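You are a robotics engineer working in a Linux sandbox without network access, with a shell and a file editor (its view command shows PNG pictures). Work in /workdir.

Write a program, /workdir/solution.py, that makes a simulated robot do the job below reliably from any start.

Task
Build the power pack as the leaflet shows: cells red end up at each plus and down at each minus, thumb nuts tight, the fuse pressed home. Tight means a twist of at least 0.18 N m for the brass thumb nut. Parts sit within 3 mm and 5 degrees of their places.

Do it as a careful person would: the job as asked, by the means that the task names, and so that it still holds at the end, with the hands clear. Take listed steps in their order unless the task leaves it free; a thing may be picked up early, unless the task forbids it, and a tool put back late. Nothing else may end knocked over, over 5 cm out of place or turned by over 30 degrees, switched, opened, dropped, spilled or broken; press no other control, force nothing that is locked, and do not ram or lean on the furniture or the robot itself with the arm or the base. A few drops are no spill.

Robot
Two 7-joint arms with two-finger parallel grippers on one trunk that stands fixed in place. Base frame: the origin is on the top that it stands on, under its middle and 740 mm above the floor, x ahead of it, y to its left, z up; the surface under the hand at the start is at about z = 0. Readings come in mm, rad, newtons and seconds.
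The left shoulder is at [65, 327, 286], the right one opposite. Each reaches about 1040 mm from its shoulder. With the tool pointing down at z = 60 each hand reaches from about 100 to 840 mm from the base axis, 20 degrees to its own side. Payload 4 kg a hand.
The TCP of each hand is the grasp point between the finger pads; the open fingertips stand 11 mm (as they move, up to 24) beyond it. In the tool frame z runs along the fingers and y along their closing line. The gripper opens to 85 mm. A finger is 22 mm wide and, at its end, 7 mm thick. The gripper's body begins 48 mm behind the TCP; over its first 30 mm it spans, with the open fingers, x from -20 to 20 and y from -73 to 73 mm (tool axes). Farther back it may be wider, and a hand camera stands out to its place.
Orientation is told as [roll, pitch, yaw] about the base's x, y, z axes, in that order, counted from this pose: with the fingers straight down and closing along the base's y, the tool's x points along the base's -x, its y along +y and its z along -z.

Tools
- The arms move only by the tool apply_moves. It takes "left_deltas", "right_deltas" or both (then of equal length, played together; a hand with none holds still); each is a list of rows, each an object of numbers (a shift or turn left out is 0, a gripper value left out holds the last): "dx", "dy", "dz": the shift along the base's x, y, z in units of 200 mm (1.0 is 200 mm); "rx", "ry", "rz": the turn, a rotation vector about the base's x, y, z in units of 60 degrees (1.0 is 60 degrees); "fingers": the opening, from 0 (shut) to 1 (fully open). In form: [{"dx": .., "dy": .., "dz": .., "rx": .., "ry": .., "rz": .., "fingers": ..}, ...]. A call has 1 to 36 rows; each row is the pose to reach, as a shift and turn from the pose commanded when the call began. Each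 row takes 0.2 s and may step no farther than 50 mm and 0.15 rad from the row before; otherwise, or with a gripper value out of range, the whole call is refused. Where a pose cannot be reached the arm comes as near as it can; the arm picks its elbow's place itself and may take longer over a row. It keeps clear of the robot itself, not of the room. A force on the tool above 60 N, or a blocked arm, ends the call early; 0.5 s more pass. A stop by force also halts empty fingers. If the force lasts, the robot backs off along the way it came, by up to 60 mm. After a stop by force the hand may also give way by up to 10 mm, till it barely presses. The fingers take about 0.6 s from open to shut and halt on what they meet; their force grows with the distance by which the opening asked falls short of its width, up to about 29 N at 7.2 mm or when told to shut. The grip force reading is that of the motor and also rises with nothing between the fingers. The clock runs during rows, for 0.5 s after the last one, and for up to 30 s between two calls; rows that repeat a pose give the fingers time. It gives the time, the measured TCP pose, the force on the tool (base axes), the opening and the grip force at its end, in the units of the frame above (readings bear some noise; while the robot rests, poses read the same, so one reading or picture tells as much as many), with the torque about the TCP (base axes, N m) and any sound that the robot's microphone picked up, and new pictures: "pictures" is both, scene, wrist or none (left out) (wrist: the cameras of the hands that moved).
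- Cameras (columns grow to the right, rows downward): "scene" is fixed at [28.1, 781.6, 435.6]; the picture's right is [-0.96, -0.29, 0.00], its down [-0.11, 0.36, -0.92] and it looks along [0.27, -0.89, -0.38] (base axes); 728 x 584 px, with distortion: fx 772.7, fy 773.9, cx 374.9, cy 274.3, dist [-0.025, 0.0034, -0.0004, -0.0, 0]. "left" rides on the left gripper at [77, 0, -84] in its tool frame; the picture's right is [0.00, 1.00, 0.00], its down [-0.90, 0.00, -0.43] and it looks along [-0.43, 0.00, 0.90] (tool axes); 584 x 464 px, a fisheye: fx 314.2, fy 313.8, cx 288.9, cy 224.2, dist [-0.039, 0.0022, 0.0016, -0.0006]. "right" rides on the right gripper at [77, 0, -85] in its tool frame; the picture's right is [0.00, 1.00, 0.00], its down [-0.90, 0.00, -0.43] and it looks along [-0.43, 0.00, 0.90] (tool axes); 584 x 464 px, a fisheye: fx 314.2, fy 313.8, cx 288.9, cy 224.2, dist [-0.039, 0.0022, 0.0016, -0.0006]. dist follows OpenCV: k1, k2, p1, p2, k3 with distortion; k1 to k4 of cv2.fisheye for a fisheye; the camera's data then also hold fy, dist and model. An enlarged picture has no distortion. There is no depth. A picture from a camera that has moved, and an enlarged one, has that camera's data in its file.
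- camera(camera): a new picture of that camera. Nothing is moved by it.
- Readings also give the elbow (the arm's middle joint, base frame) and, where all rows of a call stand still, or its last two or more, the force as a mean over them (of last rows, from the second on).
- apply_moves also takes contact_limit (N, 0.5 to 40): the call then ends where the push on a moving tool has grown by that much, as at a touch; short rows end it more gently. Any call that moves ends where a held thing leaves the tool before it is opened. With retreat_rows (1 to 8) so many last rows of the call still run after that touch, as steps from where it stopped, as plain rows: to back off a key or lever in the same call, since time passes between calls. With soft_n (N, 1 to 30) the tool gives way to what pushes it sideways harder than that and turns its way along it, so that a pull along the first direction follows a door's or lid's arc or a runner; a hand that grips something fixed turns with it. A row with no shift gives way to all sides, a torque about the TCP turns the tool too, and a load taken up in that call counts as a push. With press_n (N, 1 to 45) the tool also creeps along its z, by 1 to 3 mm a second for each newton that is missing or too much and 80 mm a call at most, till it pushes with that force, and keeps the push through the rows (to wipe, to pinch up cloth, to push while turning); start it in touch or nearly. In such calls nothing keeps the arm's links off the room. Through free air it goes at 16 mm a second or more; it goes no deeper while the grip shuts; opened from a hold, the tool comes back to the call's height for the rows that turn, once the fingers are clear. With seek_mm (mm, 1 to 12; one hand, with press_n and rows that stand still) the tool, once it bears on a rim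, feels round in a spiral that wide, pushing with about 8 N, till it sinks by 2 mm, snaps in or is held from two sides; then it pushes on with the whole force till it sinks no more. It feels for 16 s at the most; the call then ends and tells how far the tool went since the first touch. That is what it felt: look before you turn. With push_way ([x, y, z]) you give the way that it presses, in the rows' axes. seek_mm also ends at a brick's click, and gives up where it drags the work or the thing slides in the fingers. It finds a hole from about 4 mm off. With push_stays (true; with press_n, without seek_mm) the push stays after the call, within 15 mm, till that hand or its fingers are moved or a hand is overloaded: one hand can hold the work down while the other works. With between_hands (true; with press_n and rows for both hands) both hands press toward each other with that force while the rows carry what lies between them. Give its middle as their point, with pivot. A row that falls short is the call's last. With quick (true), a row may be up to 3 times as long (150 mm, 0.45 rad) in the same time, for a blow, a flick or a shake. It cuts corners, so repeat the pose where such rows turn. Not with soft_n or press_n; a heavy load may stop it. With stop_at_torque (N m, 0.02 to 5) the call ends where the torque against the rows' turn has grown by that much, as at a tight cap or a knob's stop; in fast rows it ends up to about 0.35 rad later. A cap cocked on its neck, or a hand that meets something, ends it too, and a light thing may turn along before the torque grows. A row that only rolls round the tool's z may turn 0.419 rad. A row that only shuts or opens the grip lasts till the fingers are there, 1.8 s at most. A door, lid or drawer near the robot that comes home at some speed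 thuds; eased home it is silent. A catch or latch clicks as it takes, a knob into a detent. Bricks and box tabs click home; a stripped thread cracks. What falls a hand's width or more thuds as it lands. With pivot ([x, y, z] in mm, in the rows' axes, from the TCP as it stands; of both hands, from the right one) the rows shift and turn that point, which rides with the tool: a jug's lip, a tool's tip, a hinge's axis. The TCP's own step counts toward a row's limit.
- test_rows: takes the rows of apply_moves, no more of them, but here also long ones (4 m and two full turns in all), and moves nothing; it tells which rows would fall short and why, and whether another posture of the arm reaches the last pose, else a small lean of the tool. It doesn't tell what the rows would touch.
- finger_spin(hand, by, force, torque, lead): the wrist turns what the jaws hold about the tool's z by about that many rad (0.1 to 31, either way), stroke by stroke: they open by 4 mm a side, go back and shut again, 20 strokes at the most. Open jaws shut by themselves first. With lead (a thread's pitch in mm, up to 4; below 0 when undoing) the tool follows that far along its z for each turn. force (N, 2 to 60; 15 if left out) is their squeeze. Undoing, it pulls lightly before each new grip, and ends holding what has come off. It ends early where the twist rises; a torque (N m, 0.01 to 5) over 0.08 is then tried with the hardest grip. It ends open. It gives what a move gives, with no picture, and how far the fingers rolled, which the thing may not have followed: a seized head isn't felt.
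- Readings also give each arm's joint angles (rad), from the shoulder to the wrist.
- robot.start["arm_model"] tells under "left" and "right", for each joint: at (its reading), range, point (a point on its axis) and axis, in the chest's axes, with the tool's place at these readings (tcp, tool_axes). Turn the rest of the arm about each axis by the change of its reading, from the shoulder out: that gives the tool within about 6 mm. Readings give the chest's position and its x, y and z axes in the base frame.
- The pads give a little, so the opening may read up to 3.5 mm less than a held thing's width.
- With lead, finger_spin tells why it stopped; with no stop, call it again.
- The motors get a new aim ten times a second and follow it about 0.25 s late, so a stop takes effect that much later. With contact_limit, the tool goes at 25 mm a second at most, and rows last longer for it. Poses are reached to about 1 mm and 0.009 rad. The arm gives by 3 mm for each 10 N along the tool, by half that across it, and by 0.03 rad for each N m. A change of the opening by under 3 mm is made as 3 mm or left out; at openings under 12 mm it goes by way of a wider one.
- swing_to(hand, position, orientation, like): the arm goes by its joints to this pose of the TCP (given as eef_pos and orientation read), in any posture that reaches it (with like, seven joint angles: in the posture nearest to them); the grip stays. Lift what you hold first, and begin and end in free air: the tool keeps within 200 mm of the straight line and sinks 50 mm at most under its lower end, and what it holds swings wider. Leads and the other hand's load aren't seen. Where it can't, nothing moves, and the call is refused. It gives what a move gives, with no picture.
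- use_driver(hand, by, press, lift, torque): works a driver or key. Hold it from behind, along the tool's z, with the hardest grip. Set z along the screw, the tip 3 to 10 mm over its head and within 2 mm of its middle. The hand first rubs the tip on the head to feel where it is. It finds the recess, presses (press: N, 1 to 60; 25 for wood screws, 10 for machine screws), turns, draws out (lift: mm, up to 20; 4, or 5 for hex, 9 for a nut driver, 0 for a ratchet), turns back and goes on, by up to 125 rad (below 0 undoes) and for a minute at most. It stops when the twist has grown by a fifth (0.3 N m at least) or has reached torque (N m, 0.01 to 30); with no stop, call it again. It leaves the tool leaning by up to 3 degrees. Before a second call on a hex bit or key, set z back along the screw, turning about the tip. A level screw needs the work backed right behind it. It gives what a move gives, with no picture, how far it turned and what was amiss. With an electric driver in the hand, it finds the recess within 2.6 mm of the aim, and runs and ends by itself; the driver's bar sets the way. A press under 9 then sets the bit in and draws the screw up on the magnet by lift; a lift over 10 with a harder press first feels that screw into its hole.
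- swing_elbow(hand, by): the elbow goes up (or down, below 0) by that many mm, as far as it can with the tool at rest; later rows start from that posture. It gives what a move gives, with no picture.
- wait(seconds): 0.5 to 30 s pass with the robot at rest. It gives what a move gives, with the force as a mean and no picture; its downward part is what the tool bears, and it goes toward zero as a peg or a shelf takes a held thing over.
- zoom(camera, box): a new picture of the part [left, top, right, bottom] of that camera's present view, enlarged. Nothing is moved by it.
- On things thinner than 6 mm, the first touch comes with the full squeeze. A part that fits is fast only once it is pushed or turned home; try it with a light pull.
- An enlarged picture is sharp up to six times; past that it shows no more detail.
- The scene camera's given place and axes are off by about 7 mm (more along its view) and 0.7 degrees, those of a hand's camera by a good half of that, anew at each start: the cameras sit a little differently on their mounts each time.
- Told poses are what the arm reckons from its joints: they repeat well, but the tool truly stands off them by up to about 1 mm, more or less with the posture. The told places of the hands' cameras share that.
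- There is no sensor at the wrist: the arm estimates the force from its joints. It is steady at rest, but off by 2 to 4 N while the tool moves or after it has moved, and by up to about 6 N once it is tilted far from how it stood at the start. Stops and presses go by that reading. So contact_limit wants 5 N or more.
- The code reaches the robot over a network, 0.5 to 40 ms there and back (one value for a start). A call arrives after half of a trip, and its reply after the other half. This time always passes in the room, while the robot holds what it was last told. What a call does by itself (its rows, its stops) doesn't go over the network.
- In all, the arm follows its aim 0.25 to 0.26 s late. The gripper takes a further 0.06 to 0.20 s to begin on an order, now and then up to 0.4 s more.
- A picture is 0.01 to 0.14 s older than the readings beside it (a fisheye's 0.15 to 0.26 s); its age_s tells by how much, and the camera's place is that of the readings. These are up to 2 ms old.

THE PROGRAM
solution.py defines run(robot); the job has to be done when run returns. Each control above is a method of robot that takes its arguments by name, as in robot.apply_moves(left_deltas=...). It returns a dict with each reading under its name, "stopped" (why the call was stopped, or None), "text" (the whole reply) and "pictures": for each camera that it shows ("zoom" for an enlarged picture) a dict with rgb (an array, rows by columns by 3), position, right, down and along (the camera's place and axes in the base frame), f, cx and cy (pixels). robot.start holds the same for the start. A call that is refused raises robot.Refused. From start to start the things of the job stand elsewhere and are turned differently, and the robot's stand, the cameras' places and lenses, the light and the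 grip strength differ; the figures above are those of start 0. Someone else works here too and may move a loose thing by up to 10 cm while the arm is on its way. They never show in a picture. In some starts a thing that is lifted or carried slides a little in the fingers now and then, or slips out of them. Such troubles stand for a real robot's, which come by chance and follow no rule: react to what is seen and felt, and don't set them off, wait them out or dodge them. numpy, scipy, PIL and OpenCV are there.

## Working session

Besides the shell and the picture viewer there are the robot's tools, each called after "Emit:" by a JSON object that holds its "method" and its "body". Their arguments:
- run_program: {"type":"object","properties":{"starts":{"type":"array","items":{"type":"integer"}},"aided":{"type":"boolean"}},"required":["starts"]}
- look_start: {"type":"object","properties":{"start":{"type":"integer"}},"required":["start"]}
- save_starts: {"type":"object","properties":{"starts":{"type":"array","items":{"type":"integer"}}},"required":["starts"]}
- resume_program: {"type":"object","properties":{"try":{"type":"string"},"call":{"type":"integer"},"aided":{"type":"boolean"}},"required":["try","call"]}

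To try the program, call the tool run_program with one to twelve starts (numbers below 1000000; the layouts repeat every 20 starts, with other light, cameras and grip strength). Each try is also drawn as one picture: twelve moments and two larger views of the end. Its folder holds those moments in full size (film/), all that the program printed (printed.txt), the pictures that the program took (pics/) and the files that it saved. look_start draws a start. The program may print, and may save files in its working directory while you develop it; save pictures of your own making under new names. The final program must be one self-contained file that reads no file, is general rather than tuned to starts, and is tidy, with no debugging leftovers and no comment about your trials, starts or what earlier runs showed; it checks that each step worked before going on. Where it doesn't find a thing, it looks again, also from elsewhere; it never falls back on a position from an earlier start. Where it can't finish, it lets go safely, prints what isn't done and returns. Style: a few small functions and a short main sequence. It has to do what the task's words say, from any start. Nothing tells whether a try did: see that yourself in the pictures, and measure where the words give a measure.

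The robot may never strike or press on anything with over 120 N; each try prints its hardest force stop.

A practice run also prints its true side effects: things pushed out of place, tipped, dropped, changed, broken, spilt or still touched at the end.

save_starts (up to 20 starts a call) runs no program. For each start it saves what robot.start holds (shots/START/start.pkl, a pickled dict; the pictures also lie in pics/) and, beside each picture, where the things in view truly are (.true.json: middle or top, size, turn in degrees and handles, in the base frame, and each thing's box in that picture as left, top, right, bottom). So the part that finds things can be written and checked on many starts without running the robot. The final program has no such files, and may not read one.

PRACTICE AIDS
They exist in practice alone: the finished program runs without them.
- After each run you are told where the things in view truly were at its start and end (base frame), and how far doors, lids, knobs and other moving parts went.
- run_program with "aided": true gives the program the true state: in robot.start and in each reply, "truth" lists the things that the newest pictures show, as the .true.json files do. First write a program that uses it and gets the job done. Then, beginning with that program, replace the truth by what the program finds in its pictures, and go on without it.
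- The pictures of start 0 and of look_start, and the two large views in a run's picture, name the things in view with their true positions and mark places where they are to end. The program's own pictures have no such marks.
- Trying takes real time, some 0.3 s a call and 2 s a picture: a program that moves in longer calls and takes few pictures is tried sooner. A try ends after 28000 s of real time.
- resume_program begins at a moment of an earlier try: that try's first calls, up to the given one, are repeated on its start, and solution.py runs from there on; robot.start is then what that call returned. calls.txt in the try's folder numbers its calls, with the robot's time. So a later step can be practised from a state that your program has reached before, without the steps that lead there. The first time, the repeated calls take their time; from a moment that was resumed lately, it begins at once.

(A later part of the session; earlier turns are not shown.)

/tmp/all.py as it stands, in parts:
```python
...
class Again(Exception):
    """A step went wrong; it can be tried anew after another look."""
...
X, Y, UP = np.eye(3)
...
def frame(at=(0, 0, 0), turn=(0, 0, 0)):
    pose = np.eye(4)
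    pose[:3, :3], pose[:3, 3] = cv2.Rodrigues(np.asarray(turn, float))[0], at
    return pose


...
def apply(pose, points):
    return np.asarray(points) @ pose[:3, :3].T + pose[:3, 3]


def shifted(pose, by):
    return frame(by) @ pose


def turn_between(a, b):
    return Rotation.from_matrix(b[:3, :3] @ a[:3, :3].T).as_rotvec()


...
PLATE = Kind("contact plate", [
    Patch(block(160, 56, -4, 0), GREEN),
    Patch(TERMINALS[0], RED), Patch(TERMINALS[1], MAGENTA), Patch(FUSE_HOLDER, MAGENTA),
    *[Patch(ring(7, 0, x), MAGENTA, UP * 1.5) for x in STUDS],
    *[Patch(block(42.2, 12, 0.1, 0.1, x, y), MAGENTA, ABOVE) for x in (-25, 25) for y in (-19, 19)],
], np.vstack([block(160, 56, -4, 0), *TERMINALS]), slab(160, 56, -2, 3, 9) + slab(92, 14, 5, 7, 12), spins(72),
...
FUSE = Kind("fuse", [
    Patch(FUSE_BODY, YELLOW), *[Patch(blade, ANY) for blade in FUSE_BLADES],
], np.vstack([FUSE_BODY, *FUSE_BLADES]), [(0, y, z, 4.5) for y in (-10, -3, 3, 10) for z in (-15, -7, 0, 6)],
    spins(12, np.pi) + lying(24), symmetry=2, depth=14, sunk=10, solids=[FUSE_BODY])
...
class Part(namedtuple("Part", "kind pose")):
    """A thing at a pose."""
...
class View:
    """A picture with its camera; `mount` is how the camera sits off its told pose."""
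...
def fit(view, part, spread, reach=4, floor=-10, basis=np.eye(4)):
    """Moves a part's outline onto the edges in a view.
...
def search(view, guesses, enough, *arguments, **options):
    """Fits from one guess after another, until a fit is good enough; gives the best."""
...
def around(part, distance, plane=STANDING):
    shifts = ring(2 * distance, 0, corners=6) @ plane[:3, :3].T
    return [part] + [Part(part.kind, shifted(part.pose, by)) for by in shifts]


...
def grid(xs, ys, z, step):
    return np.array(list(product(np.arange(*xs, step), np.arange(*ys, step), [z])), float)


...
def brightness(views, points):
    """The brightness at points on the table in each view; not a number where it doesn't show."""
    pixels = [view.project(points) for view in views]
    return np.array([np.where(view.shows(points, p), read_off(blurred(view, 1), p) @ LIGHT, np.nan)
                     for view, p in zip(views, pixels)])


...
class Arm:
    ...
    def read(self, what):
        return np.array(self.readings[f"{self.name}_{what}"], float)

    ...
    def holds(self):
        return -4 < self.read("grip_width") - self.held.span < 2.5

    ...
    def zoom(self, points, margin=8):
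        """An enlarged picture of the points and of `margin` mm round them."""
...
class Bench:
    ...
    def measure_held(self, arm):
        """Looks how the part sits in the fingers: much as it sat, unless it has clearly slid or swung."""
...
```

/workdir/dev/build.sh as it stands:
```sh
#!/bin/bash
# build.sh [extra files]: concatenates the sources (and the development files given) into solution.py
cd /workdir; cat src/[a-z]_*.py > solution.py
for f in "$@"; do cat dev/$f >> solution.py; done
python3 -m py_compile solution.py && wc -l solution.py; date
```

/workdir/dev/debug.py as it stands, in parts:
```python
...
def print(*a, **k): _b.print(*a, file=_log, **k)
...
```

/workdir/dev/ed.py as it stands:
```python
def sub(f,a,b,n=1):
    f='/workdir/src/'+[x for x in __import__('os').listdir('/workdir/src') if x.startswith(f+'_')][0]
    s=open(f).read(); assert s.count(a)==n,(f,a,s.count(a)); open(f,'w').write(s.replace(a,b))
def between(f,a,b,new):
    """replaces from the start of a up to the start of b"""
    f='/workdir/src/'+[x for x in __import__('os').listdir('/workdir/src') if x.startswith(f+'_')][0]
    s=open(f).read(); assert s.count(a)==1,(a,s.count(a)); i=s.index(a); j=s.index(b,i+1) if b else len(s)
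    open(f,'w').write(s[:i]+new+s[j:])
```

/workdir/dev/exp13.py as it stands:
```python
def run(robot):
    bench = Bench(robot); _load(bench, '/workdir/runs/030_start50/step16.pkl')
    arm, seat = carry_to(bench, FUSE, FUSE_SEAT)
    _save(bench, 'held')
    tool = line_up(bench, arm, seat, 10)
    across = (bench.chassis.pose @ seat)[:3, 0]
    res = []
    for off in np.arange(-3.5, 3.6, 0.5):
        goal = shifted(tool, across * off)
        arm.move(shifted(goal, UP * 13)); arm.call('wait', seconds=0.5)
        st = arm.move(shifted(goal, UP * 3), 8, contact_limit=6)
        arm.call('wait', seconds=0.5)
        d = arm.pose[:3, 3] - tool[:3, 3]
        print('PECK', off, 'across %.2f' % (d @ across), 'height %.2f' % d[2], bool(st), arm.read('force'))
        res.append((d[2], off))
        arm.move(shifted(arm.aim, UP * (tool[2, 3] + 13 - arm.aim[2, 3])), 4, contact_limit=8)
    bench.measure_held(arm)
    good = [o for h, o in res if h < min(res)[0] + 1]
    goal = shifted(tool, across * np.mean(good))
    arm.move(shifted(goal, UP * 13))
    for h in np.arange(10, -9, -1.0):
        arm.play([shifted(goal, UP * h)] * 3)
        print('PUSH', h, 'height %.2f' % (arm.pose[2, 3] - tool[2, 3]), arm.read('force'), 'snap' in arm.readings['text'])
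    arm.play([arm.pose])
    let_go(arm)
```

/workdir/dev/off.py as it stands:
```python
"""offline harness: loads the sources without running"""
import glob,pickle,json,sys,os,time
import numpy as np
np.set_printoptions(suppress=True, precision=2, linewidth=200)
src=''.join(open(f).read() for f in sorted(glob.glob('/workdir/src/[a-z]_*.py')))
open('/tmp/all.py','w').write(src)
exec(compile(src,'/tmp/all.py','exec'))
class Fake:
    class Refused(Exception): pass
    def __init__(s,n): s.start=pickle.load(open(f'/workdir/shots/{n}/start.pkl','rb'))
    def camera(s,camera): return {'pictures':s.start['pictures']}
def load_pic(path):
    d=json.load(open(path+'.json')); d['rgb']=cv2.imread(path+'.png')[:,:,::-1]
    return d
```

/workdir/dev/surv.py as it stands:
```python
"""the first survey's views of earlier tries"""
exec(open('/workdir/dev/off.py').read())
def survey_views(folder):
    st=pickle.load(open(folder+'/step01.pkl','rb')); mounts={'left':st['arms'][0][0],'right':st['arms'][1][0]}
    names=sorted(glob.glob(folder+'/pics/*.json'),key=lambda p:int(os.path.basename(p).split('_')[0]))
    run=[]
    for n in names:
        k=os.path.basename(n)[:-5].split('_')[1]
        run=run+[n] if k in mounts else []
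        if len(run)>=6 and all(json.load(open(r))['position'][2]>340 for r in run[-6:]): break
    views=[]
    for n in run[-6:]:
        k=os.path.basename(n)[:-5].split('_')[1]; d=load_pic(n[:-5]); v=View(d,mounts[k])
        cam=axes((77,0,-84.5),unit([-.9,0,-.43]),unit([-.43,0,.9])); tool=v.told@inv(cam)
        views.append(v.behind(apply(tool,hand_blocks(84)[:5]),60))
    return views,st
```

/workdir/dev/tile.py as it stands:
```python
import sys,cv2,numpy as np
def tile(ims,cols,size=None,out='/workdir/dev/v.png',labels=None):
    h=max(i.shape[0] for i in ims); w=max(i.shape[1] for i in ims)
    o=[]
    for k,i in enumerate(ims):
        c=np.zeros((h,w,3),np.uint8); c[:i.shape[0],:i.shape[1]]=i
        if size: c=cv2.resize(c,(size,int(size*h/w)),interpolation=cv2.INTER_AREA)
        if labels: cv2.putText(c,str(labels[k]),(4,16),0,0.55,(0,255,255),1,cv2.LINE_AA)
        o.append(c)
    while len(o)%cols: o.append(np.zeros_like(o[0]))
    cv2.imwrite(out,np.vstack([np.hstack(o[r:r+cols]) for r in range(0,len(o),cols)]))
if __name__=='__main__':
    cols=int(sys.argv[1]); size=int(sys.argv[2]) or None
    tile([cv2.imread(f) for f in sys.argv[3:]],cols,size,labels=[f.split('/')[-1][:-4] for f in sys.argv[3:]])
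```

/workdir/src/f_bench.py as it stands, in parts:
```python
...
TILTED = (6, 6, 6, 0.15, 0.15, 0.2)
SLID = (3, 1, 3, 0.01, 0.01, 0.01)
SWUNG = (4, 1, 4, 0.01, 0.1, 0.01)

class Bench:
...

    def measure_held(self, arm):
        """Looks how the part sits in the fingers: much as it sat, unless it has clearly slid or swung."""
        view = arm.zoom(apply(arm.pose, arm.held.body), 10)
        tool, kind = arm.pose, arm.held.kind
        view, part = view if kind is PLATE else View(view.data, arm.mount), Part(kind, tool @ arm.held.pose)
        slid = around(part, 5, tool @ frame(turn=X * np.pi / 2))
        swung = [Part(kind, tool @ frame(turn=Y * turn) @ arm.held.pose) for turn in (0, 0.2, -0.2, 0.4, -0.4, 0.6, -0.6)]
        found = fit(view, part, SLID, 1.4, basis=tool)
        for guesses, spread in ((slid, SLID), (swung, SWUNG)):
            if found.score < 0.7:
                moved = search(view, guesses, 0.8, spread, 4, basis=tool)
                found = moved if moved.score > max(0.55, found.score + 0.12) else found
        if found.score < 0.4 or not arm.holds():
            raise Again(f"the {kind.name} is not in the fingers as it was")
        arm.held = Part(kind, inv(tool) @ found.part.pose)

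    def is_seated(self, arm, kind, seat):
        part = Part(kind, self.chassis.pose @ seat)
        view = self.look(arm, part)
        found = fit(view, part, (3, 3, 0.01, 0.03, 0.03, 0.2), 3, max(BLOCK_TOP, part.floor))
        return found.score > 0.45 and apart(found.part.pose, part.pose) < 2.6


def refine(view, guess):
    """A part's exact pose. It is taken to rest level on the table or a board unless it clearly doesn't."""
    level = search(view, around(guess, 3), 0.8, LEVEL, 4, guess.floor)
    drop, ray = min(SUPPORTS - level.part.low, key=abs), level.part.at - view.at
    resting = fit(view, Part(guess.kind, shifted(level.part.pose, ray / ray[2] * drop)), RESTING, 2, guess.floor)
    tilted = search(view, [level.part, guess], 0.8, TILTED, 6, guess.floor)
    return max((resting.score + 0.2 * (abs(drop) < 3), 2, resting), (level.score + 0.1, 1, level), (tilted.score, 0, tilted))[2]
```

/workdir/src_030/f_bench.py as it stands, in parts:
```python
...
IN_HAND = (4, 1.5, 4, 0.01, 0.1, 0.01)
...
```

View /workdir/dev/v.png

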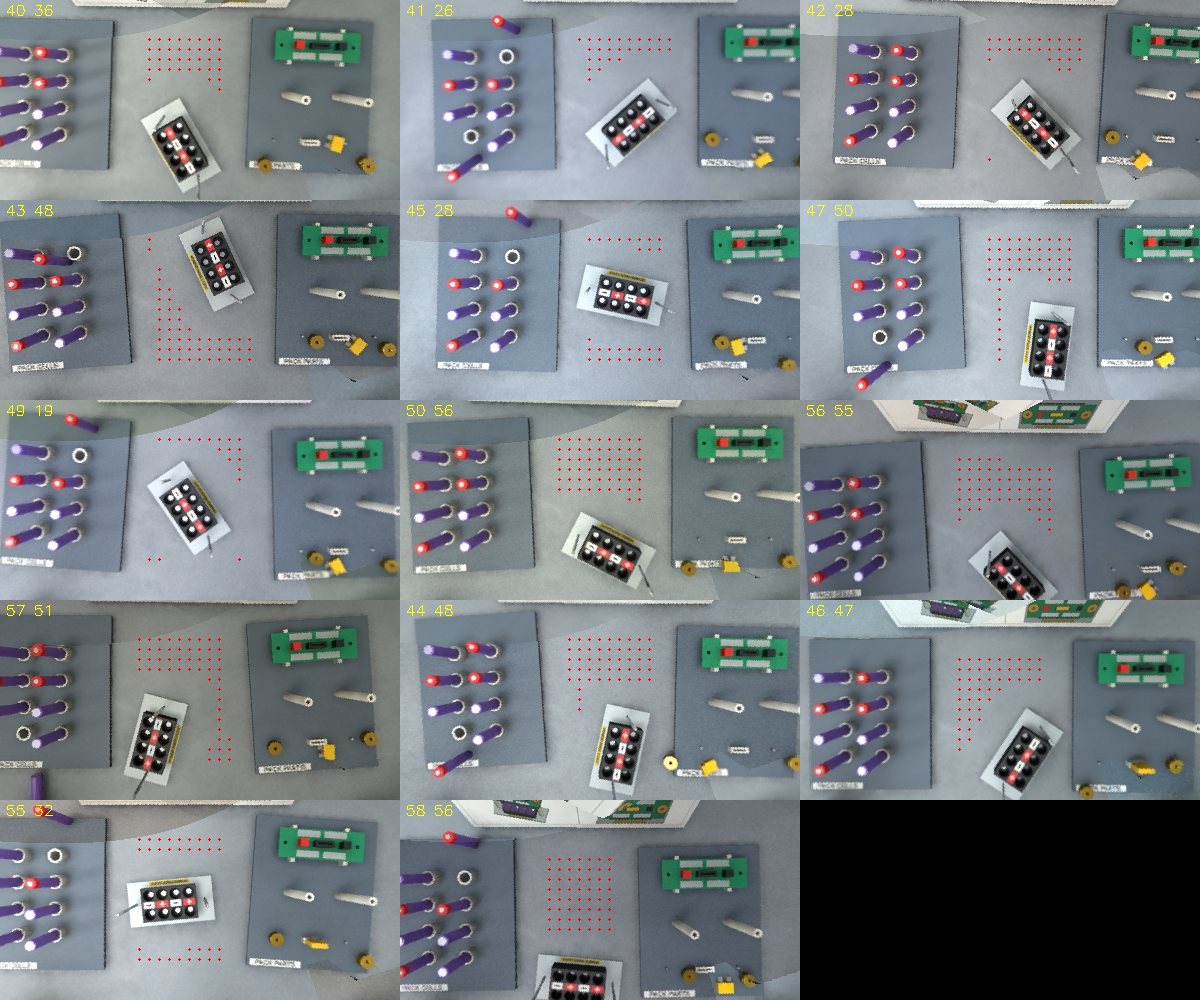

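```bash
cd /workdir; python3 - <<'E'
exec(open('dev/ed.py').read())
sub('f','SLID = (3, 1, 3, 0.01, 0.01, 0.01)\nSWUNG = (4, 1, 4, 0.01, 0.1, 0.01)','IN_HAND = (3, 1, 3, 0.01, 0.01, 0.01)')
between('f','    def measure_held','    def is_seated','''    def measure_held(self, arm):
        view = arm.zoom(apply(arm.pose, arm.held.body), 10)
        found = fit_held(view if arm.held.kind is PLATE else View(view.data, arm.mount), arm.pose, arm.held)
        if found.score < 0.4 or not arm.holds():
            raise Again(f"the {arm.held.kind.name} is not in the fingers as it was")
        arm.held = Part(arm.held.kind, inv(arm.pose) @ found.part.pose)

''')
sub('f','def refine(view, guess):','''def fit_held(view, tool, held):
    """How a part sits in the fingers: much as it sat, unless it has clearly slid, or swung about the pads."""
    def swung(angle):
        return Part(held.kind, tool @ frame(UP * 12, Y * angle) @ frame(UP * -12) @ held.pose)

    found = fit(view, swung(0), IN_HAND, 1.4, basis=tool)
    slid = around(swung(0), 4, tool @ frame(turn=X * np.pi / 2))
    for guesses in (slid, map(swung, np.outer([0.09, 0.18, 0.27, 0.36, 0.48, 0.6], [1, -1]).ravel())):
        if found.score < 0.8:
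            moved = search(view, guesses, 0.9, IN_HAND, 3, basis=tool)
            found = moved if moved.score > max(0.55, found.score + 0.1) else found
    return found


def refine(view, guess):''')
E
cat > /tmp/t4.py <<'E'
exec(open('/workdir/dev/surv.py').read())
for f in sorted(glob.glob('runs/030_*'))[:10]:
    views,st=survey_views(f); P=grid((380,420),(-30,30),4,2).reshape(20,-1,3)
    print(np.round([np.median(ndimage.morphological_gradient(np.nan_to_num(l),5)) for l in brightness(views,P)],3),end=' ')
print()
D=pickle.load(open('dev/fuse_held2.pkl','rb')); rng=np.random.default_rng(0); t=time.time()
for k,e in enumerate(D):
    v=View(load_pic(e['pic']),e['mount']); tool=e['tool']; H=inv(tool)@e['pose']; row=[]
    ref=fit(v,Part(FUSE,e['pose']),IN_HAND,1,basis=tool)
    for sl,ro in ((0,0),(4,0),(0,.25)):
        g=frame(rng.normal(size=3)*[.7,.3,.7]+sl*tool[2,:3]*[1,0,1])@H; g=frame(g[:3,3],Y*(ro*rng.choice([-1,1])+rng.normal()*.012))@shifted(g,-g[:3,3])
        f=fit_held(v,tool,Part(FUSE,g)); tip=apply(inv(ref.part.pose)@f.part.pose,[0,0,-19.7])-[0,0,-19.7]
        row.append('%.2f x%5.1f r%5.1f'%(f.score,tip[0],np.degrees(turn_between(ref.part.pose,f.part.pose)@tool[:3,1])))
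    if k%2==0: print(k,e['run'][-2:],'%.2f %4.0f'%(ref.score,np.degrees(np.arctan2(H[0,2],-H[2,2]))),' | '.join(row))
print((time.time()-t)/len(D)/3)
E
python3 /tmp/t4.py
```

```text
[0.04 0.02 0.   0.03 0.02 0.  ] [0.03 0.02 0.   0.03 0.02 0.  ] [0.03 0.02 0.   0.04 0.02 0.  ] [1.22 1.8  0.   1.29 0.63 0.  ] [0.09 0.06 0.   0.07 0.07 0.  ] [0.04 0.03 0.   0.03 0.02 0.  ] [0.04 0.03 0.   0.04 0.03 0.  ] [0.04 0.03 0.   0.03 0.03 0.  ] [0.03 0.02 0.   0.03 0.02 0.  ] [0.03 0.02 0.   0.04 0.03 0.  ] 
0 40 0.78   91 0.79 x -0.2 r -0.3 | 0.77 x  0.3 r -0.4 | 0.77 x  0.5 r  0.9
2 40 0.61  -43 0.77 x  0.7 r -5.3 | 0.76 x -2.5 r 10.6 | 0.75 x -3.0 r 13.4
4 41 0.82  -49 0.81 x  0.3 r -0.7 | 0.80 x -0.8 r  1.2 | 0.78 x -2.7 r 15.3
6 43 0.79  -98 0.81 x -0.1 r  0.3 | 0.71 x -1.7 r  1.1 | 0.72 x -2.9 r  9.4
8 43 0.85  -51 0.83 x  0.0 r -0.0 | 0.95 x -0.7 r  1.0 | 0.88 x -1.9 r  9.8
10 43 0.67  -44 0.65 x -0.6 r  0.9 | 0.70 x -0.1 r  0.2 | 0.69 x  3.6 r-14.9
12 43 0.86  -51 0.87 x  0.1 r  0.1 | 0.92 x -0.4 r  0.7 | 0.92 x -2.2 r  9.0
14 43 0.69  -43 0.69 x -0.0 r -0.0 | 0.68 x  0.0 r -0.3 | 0.75 x -4.9 r 13.2
16 43 0.80  -50 0.90 x -2.2 r 10.2 | 0.81 x -0.2 r -0.4 | 0.79 x -1.9 r 13.6
18 43 0.77  -48 0.86 x -0.7 r  1.8 | 0.84 x -0.5 r -0.0 | 0.86 x -1.2 r  3.6
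20 45 0.74   49 0.76 x  0.0 r -0.4 | 0.74 x  0.1 r -0.4 | 0.56 x  1.0 r -4.4
22 47 0.70  -56 0.68 x  2.8 r  0.4 | 0.74 x -0.7 r -0.0 | 0.84 x  3.0 r-14.5
24 47 0.86  -51 0.84 x  0.1 r  0.1 | 0.92 x -0.9 r  0.4 | 0.81 x -1.9 r  8.3
26 49 0.89  -41 0.89 x -0.0 r -0.0 | 0.91 x -0.4 r  0.6 | 0.69 x  6.2 r-14.8
28 50 0.82  -89 0.81 x  0.3 r -0.5 | 0.81 x  0.0 r -0.4 | 0.63 x -3.1 r 13.7
30 50 0.89  -49 0.89 x -0.0 r  0.1 | 0.90 x  0.3 r -1.9 | 0.89 x -2.3 r  9.8
32 50 0.86  -46 0.87 x  0.3 r -0.9 | 0.86 x -0.1 r  0.5 | 0.96 x  1.1 r -2.8
34 50 0.87  -49 0.88 x -0.2 r  0.8 | 0.88 x -0.1 r -0.1 | 0.91 x -2.5 r  9.0
36 56 0.31 -148 0.31 x -0.2 r -0.5 | 0.21 x  0.9 r  0.8 | 0.20 x -1.1 r-14.1
38 56 0.98  -51 0.97 x -0.5 r  1.3 | 0.96 x -0.0 r -0.5 | 0.79 x  4.9 r-12.9
40 44 0.85  -45 0.88 x -0.2 r  0.5 | 0.84 x -0.8 r  0.6 | 0.80 x -4.8 r 14.5
42 45 0.79   50 0.95 x -8.8 r 19.9 | 0.80 x  0.3 r  0.7 | 0.98 x -7.0 r 15.2
44 46 0.85    1 0.85 x  0.0 r -0.9 | 0.86 x -0.2 r -0.2 | 0.77 x  0.9 r  1.3
46 55 0.80   -3 0.81 x  0.2 r -1.0 | 0.78 x -0.3 r  0.3 | 0.40 x -3.5 r 14.6
48 58 0.72  -97 0.72 x -1.8 r  1.1 | 0.74 x -1.9 r  0.8 | 0.73 x -2.3 r  1.6
50 58 1.00  -51 1.00 x -0.1 r  0.2 | 0.99 x -0.1 r  0.1 | 0.85 x  3.6 r -8.6
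0.12658414809532414
```

```bash
cd /workdir; python3 - <<'E'
exec(open('dev/ed.py').read())
between('f','    slid = around(swung(0), 4','def refine','''    slid = around(swung(0), 4, tool @ frame(turn=X * np.pi / 2))
    turned = [swung(angle * way) for angle in (0.1, 0.2, 0.3, 0.4, 0.5, 0.6) for way in (1, -1)]
    for guesses, good in ((slid, 0.75), (turned, 0.55)):
        if found.score < good:
            moved = search(view, guesses, 0.9, IN_HAND, 3, basis=tool)
            found = moved if moved.score > max(0.55, found.score + 0.12) else found
    return found


''')
E
sed -i "s#    arm, seat = carry_to(bench, FUSE, FUSE_SEAT)#    bench.spots = [s for s in bench.spots if s[1] > -150]\n    arm, seat = carry_to(bench, FUSE, FUSE_SEAT)#" dev/exp13.py; sed -i 's/np.arange(10, -9, -1.0)/np.arange(10, -14, -1.0)/; s/np.arange(-3.5, 3.6, 0.5)/np.arange(-3, 3.1, 0.5)/' dev/exp13.py; dev/build.sh debug.py exp13.py
```

```text
1400 solution.py
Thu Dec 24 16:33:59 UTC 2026
```

Emit:
{"method": "resume_program", "body": {"try": "030_start50", "call": 568, "aided": true}}

```text
start 50: the program ran to its end; ended at 1371 s after 134 calls; force stops 0; side effects: none; picture: runs/035_start50/film.png
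truly, at the start (base frame, mm): power pack chassis middle [219.0, -20.0, 45.0], turned 63.0 degrees; pack cell middle [251.0, 285.0, 41.0], turned -87.0 degrees; pack cell middle [255.0, 216.0, 41.0], turned -87.0 degrees; pack cell middle [301.0, 288.0, 41.0], turned -87.0 degrees; pack cell middle [305.0, 218.0, 41.0], turned -87.0 degrees; pack cell middle [351.0, 291.0, 41.0], turned -87.0 degrees; pack cell middle [355.0, 221.0, 41.0], turned -87.0 degrees; pack cell middle [401.0, 293.0, 41.0], turned -87.0 degrees; pack cell middle [404.0, 223.0, 41.0], turned -87.0 degrees; contact plate middle [430.0, -266.0, 28.0], turned -90.0 degrees; spacer tube middle [335.0, -216.0, 42.0], turned -90.0 degrees; spacer tube middle [335.0, -316.0, 42.0], turned -90.0 degrees; brass thumb nut middle [191.0, -172.0, 16.0], turned 114.0 degrees; brass thumb nut middle [205.0, -362.0, 16.0], turned 9.0 degrees; yellow fuse middle [197.0, -254.0, 13.0], turned -90.0 degrees; power pack leaflet middle [607.0, 50.0, 133.0], turned -92.0 degrees
truly, at the end (base frame, mm): power pack chassis middle [217.0, -22.0, 45.0], turned 61.0 degrees; pack cell middle [208.0, -3.0, 40.0], turned -86.0 degrees; pack cell middle [252.0, 2.0, 40.0], turned 32.0 degrees; pack cell middle [220.0, 20.0, 40.0], turned -85.0 degrees; pack cell middle [195.0, -24.0, 40.0], turned -129.0 degrees; pack cell middle [215.0, -64.0, 40.0], turned -102.0 degrees; pack cell middle [240.0, -20.0, 40.0], turned -68.0 degrees; pack cell middle [227.0, -42.0, 40.0], turned 164.0 degrees; pack cell middle [183.0, -46.0, 40.0], turned 4.0 degrees; contact plate middle [218.0, -21.0, 81.0], turned -120.0 degrees; spacer tube middle [251.0, 37.0, 38.0], turned -90.0 degrees; spacer tube middle [185.0, -81.0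, 38.0], turned -77.0 degrees; brass thumb nut middle [250.0, 37.0, 84.0], turned 88.0 degrees; brass thumb nut middle [185.0, -82.0, 84.0], turned -31.0 degrees; yellow fuse middle [263.0, -45.0, 6.0], turned -119.0 degrees; pack parts board middle [335.0, -266.0, 14.0], turned -90.0 degrees
```

```bash
cd /workdir; python3 dev/log.py 035_start50 0 PECK 130 | grep -v "^#"; grep -h "PECK\|PUSH" runs/035_start50/log.txt | cut -c1-150;  python3 dev/log.py 035_start50 "PECK 3.0" "PUSH" 130 | grep fit
```

```text
PLAN fuse [190 -252.5 12.25] [218.03 -22.7 97.94] None 0.1s
PLAN fuse [190 -252.5 12.25] [320 -100 8.3] ('left', 11.89, 'lean', 0, 0) 3.6s
   fit11 fuse s=0.89 at[190.82 -255.37 10.02] d[0.82 -0.87 -2.23] turn[0 -0 0.4] z[-1 -0.01 -0] (of 13)
PLAN fuse [191.71 -255.29 12.3] [218.03 -22.7 97.94] None 0.1s
PLAN fuse [191.71 -255.29 12.3] [320 -100 8.3] ('left', 11.39, 'lean', 0, 0) 3.3s
FEEL left -0.3
   fit14 fuse s=0.79 at[191.06 -256.06 116.89] d[-0.97 1.01 0.22] turn[0 -0.2 -0.1] z[-1 -0.01 0] 
FEEL left 3.8
PLAN fuse [440.2 -79.98 4.08] [218.03 -22.7 97.94] ('left', 12.32, 'lean', 42, 48) 0.4s
   fit29 fuse s=0.94 at[441.15 -78.62 2.25] d[1.95 -0.64 -1.81] turn[0 -0 0.2] z[-0.7 -0.71 -0] (of 17)
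PLAN fuse [440.48 -79.13 4.3] [218.03 -22.7 97.94] ('left', 11.92, 'lean', 42, 48) 0.4s
FEEL left -0.6
   fit32 fuse s=0.80 at[440.62 -79.64 123.64] d[-0.5 0.28 0.16] turn[0 -0 -0] z[-0.71 -0.71 0] 
   fit33 contact plate s=0.66 at[217.78 -21.95 77.2] d[-0.21 0.72 -0.14] turn[-0.2 -0.4 0.1] z[-0.01 0 1] (of 7)
   fit40 fuse s=0.90 at[215.67 -22.33 140.39] d[-0.76 0.77 2.86] turn[0.1 0.1 -0.1] z[-0 -0 1] 
PECK -3.0 across -3.27 height 2.94 False [-0.6 -2.  -2.2]
PECK -2.5 across -3.11 height 7.84 True [-0.1 -1.4 -1. ]
PECK -2.0 across -1.77 height 8.64 True [ 0.5  0.1 -0.4]
PECK -1.5 across -1.86 height 8.84 True [-0.9  0.8 -0.1]
PECK -1.0 across -0.86 height 8.64 True [-0.6 -1.4 -0.6]
PECK -0.5 across -0.51 height 8.44 True [ 0.8 -0.1 -1.4]
PECK 0.0 across -0.02 height 8.44 True [ 0.7  0.2 -0.3]
PECK 0.5 across 0.37 height 8.64 True [ 1.1  1.4 -1. ]
PECK 1.0 across 0.83 height 8.44 True [ 0.7  0.6 -2.2]
PECK 1.5 across 1.32 height 8.84 True [ 0.7 -0.9 -0.6]
PECK 2.0 across 2.07 height 6.24 True [-1.6  0.4 -0.3]
PECK 2.5 across 2.69 height 6.44 True [-0.4 -0.3 -1. ]
PECK 3.0 across 2.28 height 5.74 False [0.2 1.9 2.5]
PUSH 10.0 height 10.24 [-0.5  1.2 -2.7] False
PUSH 9.0 height 9.34 [ 0.1  1.7 -3. ] False
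PUSH 8.0 height 8.44 [ 0.1  1.1 -1.8] False
PUSH 7.0 height 8.44 [0.  1.4 0.2] False
PUSH 6.0 height 8.34 [0.  1.8 2.4] False
PUSH 5.0 height 8.34 [0.  2.2 4.8] False
PUSH 4.0 height 8.24 [0.  2.6 7.1] False
PUSH 3.0 height 8.14 [0.1 3.1 9.3] False
PUSH 2.0 height 2.14 [ 0.9  2.3 -2.1] False
PUSH 1.0 height 1.34 [ 2.7  1.  -2. ] False
PUSH 0.0 height 0.04 [ 1.1  2.8 -1.8] False
PUSH -1.0 height -0.66 [ 0.7  2.  -0.5] False
PUSH -2.0 height -0.56 [1.9 0.9 1.2] False
PUSH -3.0 height -0.76 [0.5 2.1 3.7] False
PUSH -4.0 height -0.66 [1.6 1.1 5.8] False
PUSH -5.0 height -0.76 [1.6 1.4 7.8] False
PUSH -6.0 height -0.76 [1.6 1.6 9.8] False
PUSH -7.0 height -0.86 [ 1.5  1.8 11.9] False
PUSH -8.0 height -0.86 [ 1.5  2.1 13.9] False
PUSH -9.0 height -0.96 [ 1.5  2.3 15.9] False
PUSH -10.0 height -6.26 [ 2.6  2.6 23. ] False
PUSH -11.0 height -6.36 [ 3.   4.6 24.2] False
PUSH -12.0 height -6.96 [ 2.9  4.7 25.2] False
PUSH -13.0 height -8.56 [ 3.3  4.4 25.3] False
   fit41 fuse s=0.91 at[215.22 -20.15 110.52] d[-0.27 0.18 0.31] turn[-0 0 0] z[-0.01 0.01 1] 
```

```bash
cd /workdir; python3 dev/tile.py 2 640 runs/035_start50/fit032.jpg runs/035_start50/fit040.jpg runs/035_start50/fit033.jpg runs/035_start50/fit041.jpg
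```

```text
(no output)
```

View /workdir/dev/v.png

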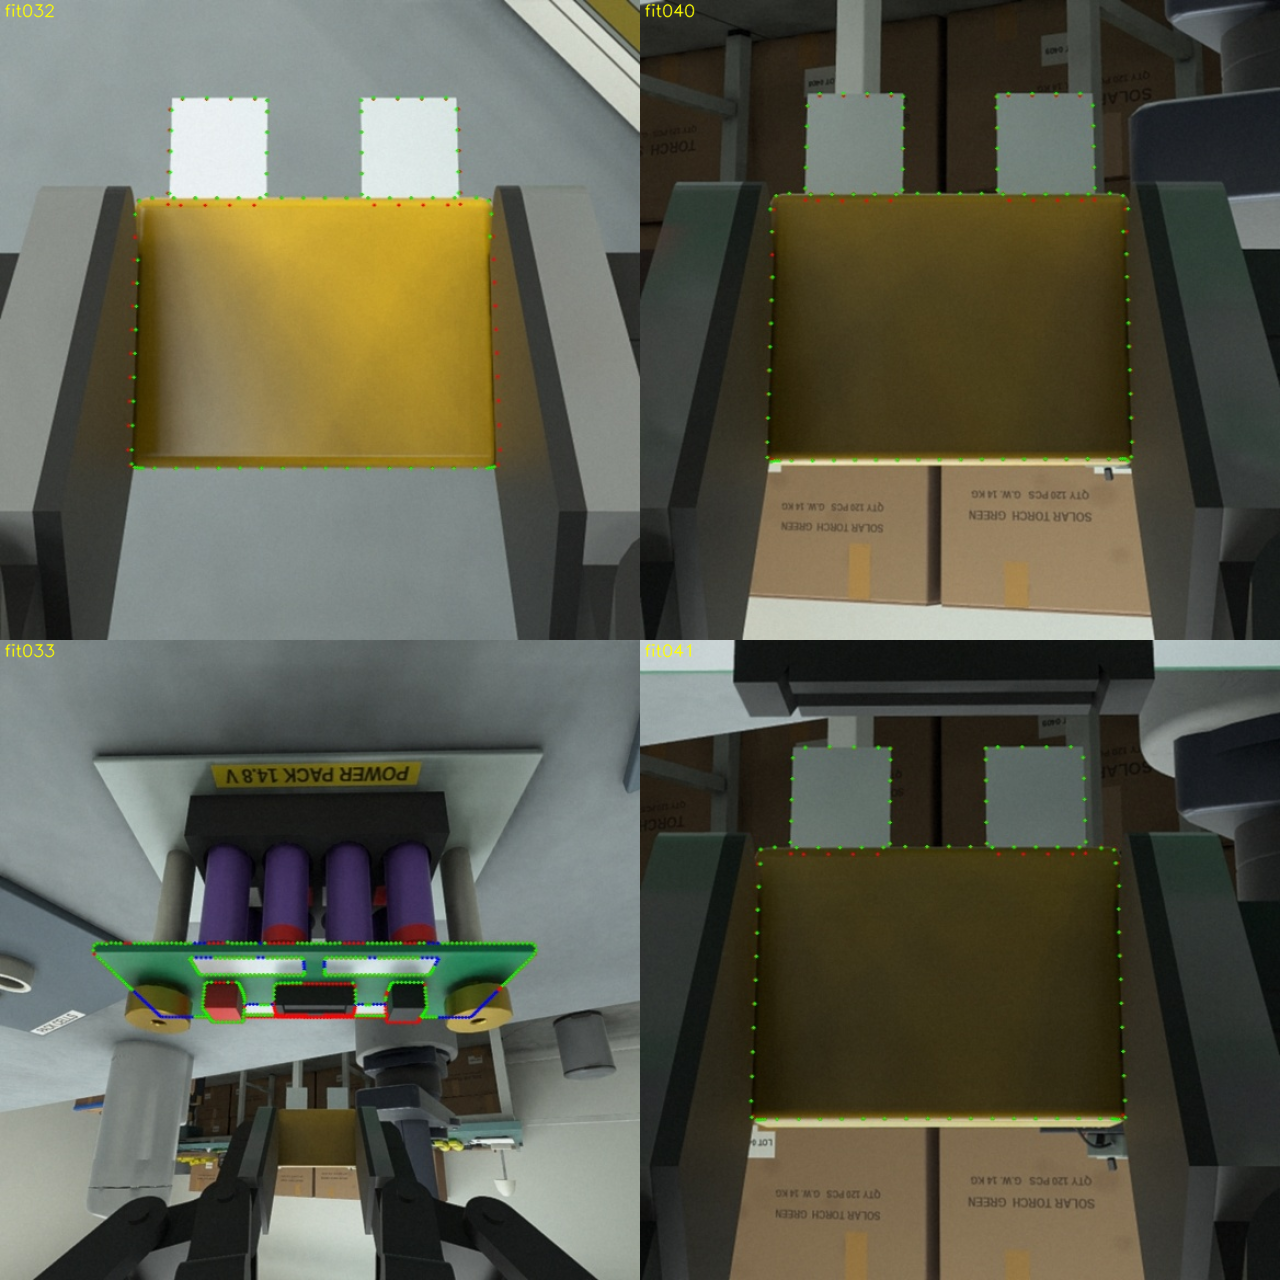

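```bash
cd /workdir; grep -h "apply" runs/0[23]*/log.txt | grep -v "test_rows" | sed 's/.*q\[[^]]*\]//' | sed 's/[-0-9.]\+/N/g' | sort | uniq -c | sort -rn | head -14 | cut -c1-260; grep -h "Trouble" runs/030*/log.txt runs/028*/log.txt | sort | uniq -c | sort -rn
```

```text
   3262 
     93  stopped in row N (left hand): F changed by as much as was asked; the commanded pose now lies on the row's line, as far along as the tool got
     49  stopped in row N (right hand): F changed by as much as was asked; the commanded pose now lies on the row's line, as far along as the tool got
     14  stopped in row N (left hand): the torque grew by the amount asked; the commanded pose is now the measured one
      7   #N N r apply nN  p[ N N  N] o[  N    N N] F[ N N  N] M[N N N] wN/N
      7   #N N l apply nN  p[N N N] o[  N    N N] F[N N N] M[N  N N] wN/N
      6   #N N r apply nN  p[N N N] o[ N  N N] F[ N N N] M[N N N] wN/N
      6   #N N r apply nN  p[ N N  N] o[  N   N N] F[ N N N] M[ N  N N] wN/N
      6   #N N l apply nN  p[N  N N] o[ N   N  N] F[N  N  N] M[N N  N] wN/N
      5  heard: snap stopped in row N (left hand): F changed by as much as was asked; the commanded pose now lies on the row's line, as far along as the tool got
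      5   #N N r apply nN  p[N N N] o[  N  N N] F[ N N  N] M[N N N] wN/N
      5   #N N r apply nN  p[N N N] o[  N   N N] F[ N N N] M[N N N] wN/N
      5   #N N r apply nN  p[ N N  N] o[  N   N N] F[ N  N N] M[N  N  N] wN/N
      5   #N N r apply nN  p[ N N  N] o[  N   N  N] F[ N  N N] M[N  N  N] wN/N
     13 Trouble: the fuse does not snap in.
      7 Trouble: the left hand did not get there: out of reach.
      7 Trouble: no fuse is within reach.
      6 Trouble: the fingers met something on the way to the fuse.
      6 Trouble: the cell is not where it was.
      5 Trouble: the thumb nut was not lifted.
      5 Trouble: the thumb nut is not in its seat.
      4 Trouble: the fuse is not where it was.
      3 Trouble: the fuse was not lifted.
      2 Trouble: the cell is not in the fingers as it was.
      2 Trouble: the cell does not go in.
      1 Trouble: the thumb nut is not in the fingers as it was.
      1 Trouble: the thumb nut does not go in.
      1 Trouble: the spacer tube is not where it was.
      1 Trouble: the right hand did not get there: out of reach.
      1 Trouble: the left hand did not get there: stopped in row 7 (left hand): the held thing left the tool; the commanded pose is now the measured one.
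      1 Trouble: the left hand did not get there: stopped in row 5 (left hand): the held thing left the tool; the commanded pose is now the measured one.
      1 Trouble: the fuse is not in the fingers as it was.
      1 Trouble: the fingers met something on the way to the nut.
      1 Trouble: the contact plate was not lifted.
      1 Trouble: no cell is within reach.
```

```bash
cd /workdir; grep -rh "joints allow" runs/0*/printed.txt runs/0*/calls.txt runs/0*/log.txt 2>/dev/null | cut -c1-420 | sed 's/[-0-9.]\+/N/g' | sort | uniq -c | sort -rn | head -5; head -c 700 runs/030_start47/calls.txt; echo; grep -h -B4 "left hand did not get there: out of reach" runs/0{28,30}*/log.txt | cut -c1-210 | head -24
```

```text
      1   #N N r apply nN  p[N N N] o[  N   N N] F[N N  N] M[ N  N N] wN/N right joints allow a turn about the tool's z of: [N, N]
      1   #N N r apply nN  p[N N N] o[  N   N N] F[N  N  N] M[N  N  N] wN/N right joints allow a turn about the tool's z of: [N, N]
      1   #N N r apply nN  p[N  N N] o[ N  N N] F[N  N  N] M[N N N] wN/N right joints allow a turn about the tool's z of: [N, N]
      1   #N N r apply nN  p[N  N N] o[  N   N N] F[N N N] M[N  N N] wN/N right joints allow a turn about the tool's z of: [N, N]
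      1   #N N r apply nN  p[N  N N] o[  N    N N] F[N  N  N] M[N N N] wN/N right joints allow a turn about the tool's z of: [N, N]
1 0.0 s camera
2 0.1 s camera
3 7.8 s apply_moves
4 9.1 s apply_moves
5 12.4 s apply_moves
6 13.5 s wait
7 13.5 s camera
8 18.6 s wait
9 18.6 s zoom
10 22.2 s apply_moves
11 23.2 s wait
12 23.2 s zoom
13 26.6 s apply_moves
14 27.6 s wait
15 27.6 s zoom
16 30.9 s apply_moves
17 31.9 s wait
18 31.9 s zoom
19 34.9 s apply_moves
20 35.9 s wait
21 35.9 s zoom
22 40.9 s apply_moves
23 46.7 s apply_moves
24 47.7 s wait
25 47.7 s camera
26 48.7 s wait
27 48.7 s zoom
28 52.1 s apply_moves
29 53.1 s wait
30 53.1 s zoom
31 56.5 s apply_moves
32 57.5 s wait
33 57.5 s zoom
34 60.8 s apply_moves
35 61.8 s wait
36 61.9 s zoom
37 64.9 s apply_moves
38 65.9 s wait
39 65.9 s zoom
40 69.0 s apply_moves
41 70.0
  #254 332.0 l apply n3  p[413.1 335.3 103.2] o[   0.3  -50.  -108.3] F[ 0.4  1.4 -0.5] M[-0.22  0.27 -0.07] w18.0/25.1
  #255 333.7 l apply n6  p[413.1 335.5 180.2] o[   0.3  -49.9 -108.3] F[-0.3  2.4 -0.7] M[-0.32  0.11  0.11] w18.0/24.9
  fit91 cell s=0.86 at[411.66 327.71 142.71] d[ 0.22  0.92 -0.76] turn[ 0.3  1.9 -0.3] z[ 0.01  0.03 -1.  ]
  #258 356.3 l apply n20  p[423.8  90.9 179.8] o[  -4.7    9.7 -125.8] F[-2.9  0.7 -1.1] M[-0.21 -0.25 -0.28] w17.6/25.3 left hand out of reach, approached as far as the arm can: row 11 (row 11: joint 1 at its 
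Trouble: the left hand did not get there: out of reach.
  #259 357.0 l apply n1  p[423.6  91.4 179.7] o[  -4.7    9.7 -125.7] F[-3.   0.7 -1.1] M[-0.21 -0.26 -0.29] w17.6/24.8
  #260 357.7 r apply n1  p[ 165.  -600.1  329.4] o[ -0.1   0.1 108.9] F[ 1.7 -1.3  2.2] M[0.22 0.37 0.14] w26.8/0.1
  #261 359.0 r apply n1  p[ 165.2 -599.9  329.8] o[  0.    0.1 108.9] F[ 1.3 -1.6  2.1] M[0.23 0.25 0.07] w85.2/0.0
  #262 360.1 l apply n22  p[412.  83. 190.] o[  -5.7    7.5 -139.4] F[-1.3  2.  -1.7] M[-0.37 -0.07 -0.23] w17.6/24.9 left hand out of reach, approached as far as the arm can: row 3 (row 3: joint 1 at its end (
Trouble: the left hand did not get there: out of reach.
  #263 360.9 l apply n1  p[412.   83.  189.9] o[  -5.7    7.5 -139.4] F[-1.3  2.  -1.6] M[-0.37 -0.07 -0.24] w17.6/24.9
  #264 361.6 r apply n1  p[ 165.2 -599.9  329.8] o[  0.    0.1 108.9] F[ 1.  -1.6  1.8] M[0.23 0.22 0.08] w85.2/0.1
  #265 362.3 r apply n1  p[ 165.2 -599.9  329.8] o[  0.    0.1 108.9] F[ 1.1 -1.4  2.1] M[0.23 0.24 0.08] w85.2/0.1
  #266 363.3 l apply n20  p[401.9  77.2 197.6] o[  -6.2    5.6 -150.3] F[-0.5  1.3 -0.9] M[-0.22  0.11 -0.23] w17.6/24.8 left hand out of reach, approached as far as the arm can: row 2 (row 2: joint 1 at its en
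Trouble: the left hand did not get there: out of reach.
  #267 364.0 l apply n1  p[402.1  77.1 197.5] o[  -6.2    5.6 -150.3] F[-0.5  1.3 -0.9] M[-0.22  0.1  -0.23] w17.6/24.9
  #268 364.7 r apply n1  p[ 165.2 -599.9  329.8] o[  0.    0.1 108.9] F[ 1.1 -1.5  2.2] M[0.22 0.22 0.07] w85.2/0.0
  #269 365.4 r apply n1  p[ 165.2 -599.9  329.8] o[  0.    0.1 108.9] F[ 1.4 -1.3  2.3] M[0.2  0.29 0.05] w85.2/0.1
  #270 366.4 l apply n19  p[396.9  72.6 202.6] o[  -5.9    4.7 -157. ] F[-0.7  1.1 -2.1] M[-0.2  -0.03 -0.15] w17.6/25.1 left hand out of reach, approached as far as the arm can: row 2 (row 2: joint 1 at its en
Trouble: the left hand did not get there: out of reach.
  #271 367.1 l apply n1  p[396.9  72.5 202.5] o[  -5.9    4.7 -156.9] F[-0.7  1.1 -2.1] M[-0.19 -0.03 -0.15] w17.6/24.7
  #272 367.8 r apply n1  p[ 165.2 -599.9  329.8] o[  0.    0.1 108.9] F[ 1.2 -1.5  2.1] M[0.22 0.24 0.08] w85.2/0.0
  #273 368.5 r apply n1  p[ 165.2 -599.9  329.8] o[  0.    0.1 108.9] F[ 1.3 -1.3  2.2] M[0.19 0.3  0.05] w85.2/0.1
  #274 369.4 l apply n17  p[390.9  68.5 206.9] o[  -5.7    3.6 -163.9] F[ 0.   0.8 -0.9] M[-0.16  0.12 -0.16] w17.6/25.0 left hand out of reach, approached as far as the arm can: row 2 (row 2: joint 1 at its en
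```

```bash
cd /workdir; grep -h "^STEP\|Trouble\|SURVEY\|Not done" runs/030_start57/log.txt | cut -c1-250 | tail -32; python3 - <<'E'
import json,glob
t=json.load(open(glob.glob('/workdir/shots/17/pics/*scene.true.json')[0]))
for x in (t if isinstance(t,list) else t['things']):
    if 'cell' in x['name']: print(x['centre'],x['yaw'],x['tilt'],end='; ')
E
```

```text
STEP 0 set_up  real 3
SURVEY leaflet [512.   4.   0.] spots 55 [('cont', 422, -216, 1), ('cell', 412, 260, 1), ('cell', 362, 260, 1), ('cell', 362, 330, 1), ('cell', 412, 330, -1), ('cell', 257, 262, -1), ('cell', 307, 262, -1), ('cell', 310, 327, -1), ('cell', 162, 317, 
STEP 1 install cell real 252
STEP 2 install cell real 299
Trouble: the cell does not go in.
Trouble: the cell does not go in.
STEP 3 install cell real 375
STEP 4 install cell real 409
STEP 5 install cell real 623
STEP 6 install cell real 656
STEP 7 install cell real 684
STEP 8 install cell real 715
Trouble: the cell is not where it was.
SURVEY leaflet [512.   0.   0.] spots 60 [('cont', 426, -216, 1), ('cell', 267, 90, 1), ('fuse', 217, -250, 0), ('thum', 247, -325, 1), ('thum', 230, -145, 1), ('spac', 332, -272, 1), ('spac', 327, -175, 1)]
Trouble: the cell is not where it was.
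SURVEY leaflet [516.   8.   0.] spots 49 [('cont', 426, -224, 1), ('cell', 260, 115, 1), ('fuse', 217, -250, 0), ('thum', 247, -325, 1), ('thum', 230, -145, 1), ('spac', 332, -272, 1), ('spac', 325, -172, 1)]
Trouble: the cell is not where it was.
SURVEY leaflet [516.  12.   0.] spots 55 [('cont', 430, -212, 1), ('cell', 217, 100, 1), ('fuse', 217, -250, 0), ('thum', 247, -325, 1), ('thum', 230, -147, 1), ('spac', 332, -272, 1), ('spac', 325, -172, 1)]
Trouble: no cell is within reach.
SURVEY leaflet [512.   0.   0.] spots 60 [('cont', 426, -216, 1), ('cell', 220, 125, 1), ('fuse', 217, -250, 0), ('thum', 247, -325, 1), ('thum', 230, -145, 1), ('spac', 332, -272, 1), ('spac', 327, -175, 1)]
Trouble: the cell is not where it was.
SURVEY leaflet [512.   8.   0.] spots 57 [('cont', 426, -216, 1), ('cell', 210, 82, 1), ('fuse', 217, -250, 0), ('thum', 247, -325, 1), ('thum', 230, -145, 1), ('spac', 332, -272, 1), ('spac', 327, -175, 1)]
Trouble: the cell is not where it was.
SURVEY leaflet [516.   8.   0.] spots 57 [('cont', 430, -216, 1), ('cell', 142, 312, 0), ('fuse', 220, -250, 0), ('thum', 247, -325, 1), ('thum', 230, -147, 1), ('spac', 332, -272, 1), ('spac', 325, -172, 1)]
Trouble: the cell is not in the fingers as it was.
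Trouble: the cell is not where it was.
STEP 9 clear_away  real 1591
Not done: a cell at minus; a spacer tube; a spacer tube; the contact plate; a thumb nut; tightening it; a thumb nut; tightening it; the fuse; pressing it home
[142.0, 319.0, 9.0] 90.0 90; [260.0, 261.0, 41.0] -90.0 180; [310.0, 331.0, 41.0] -90.0 180; [310.0, 261.0, 41.0] -90.0 180; [360.0, 331.0, 41.0] -90.0 0; [360.0, 261.0, 41.0] -90.0 0; [410.0, 331.0, 41.0] -90.0 180; [410.0, 261.0, 41.0] -90.0 0; 
```

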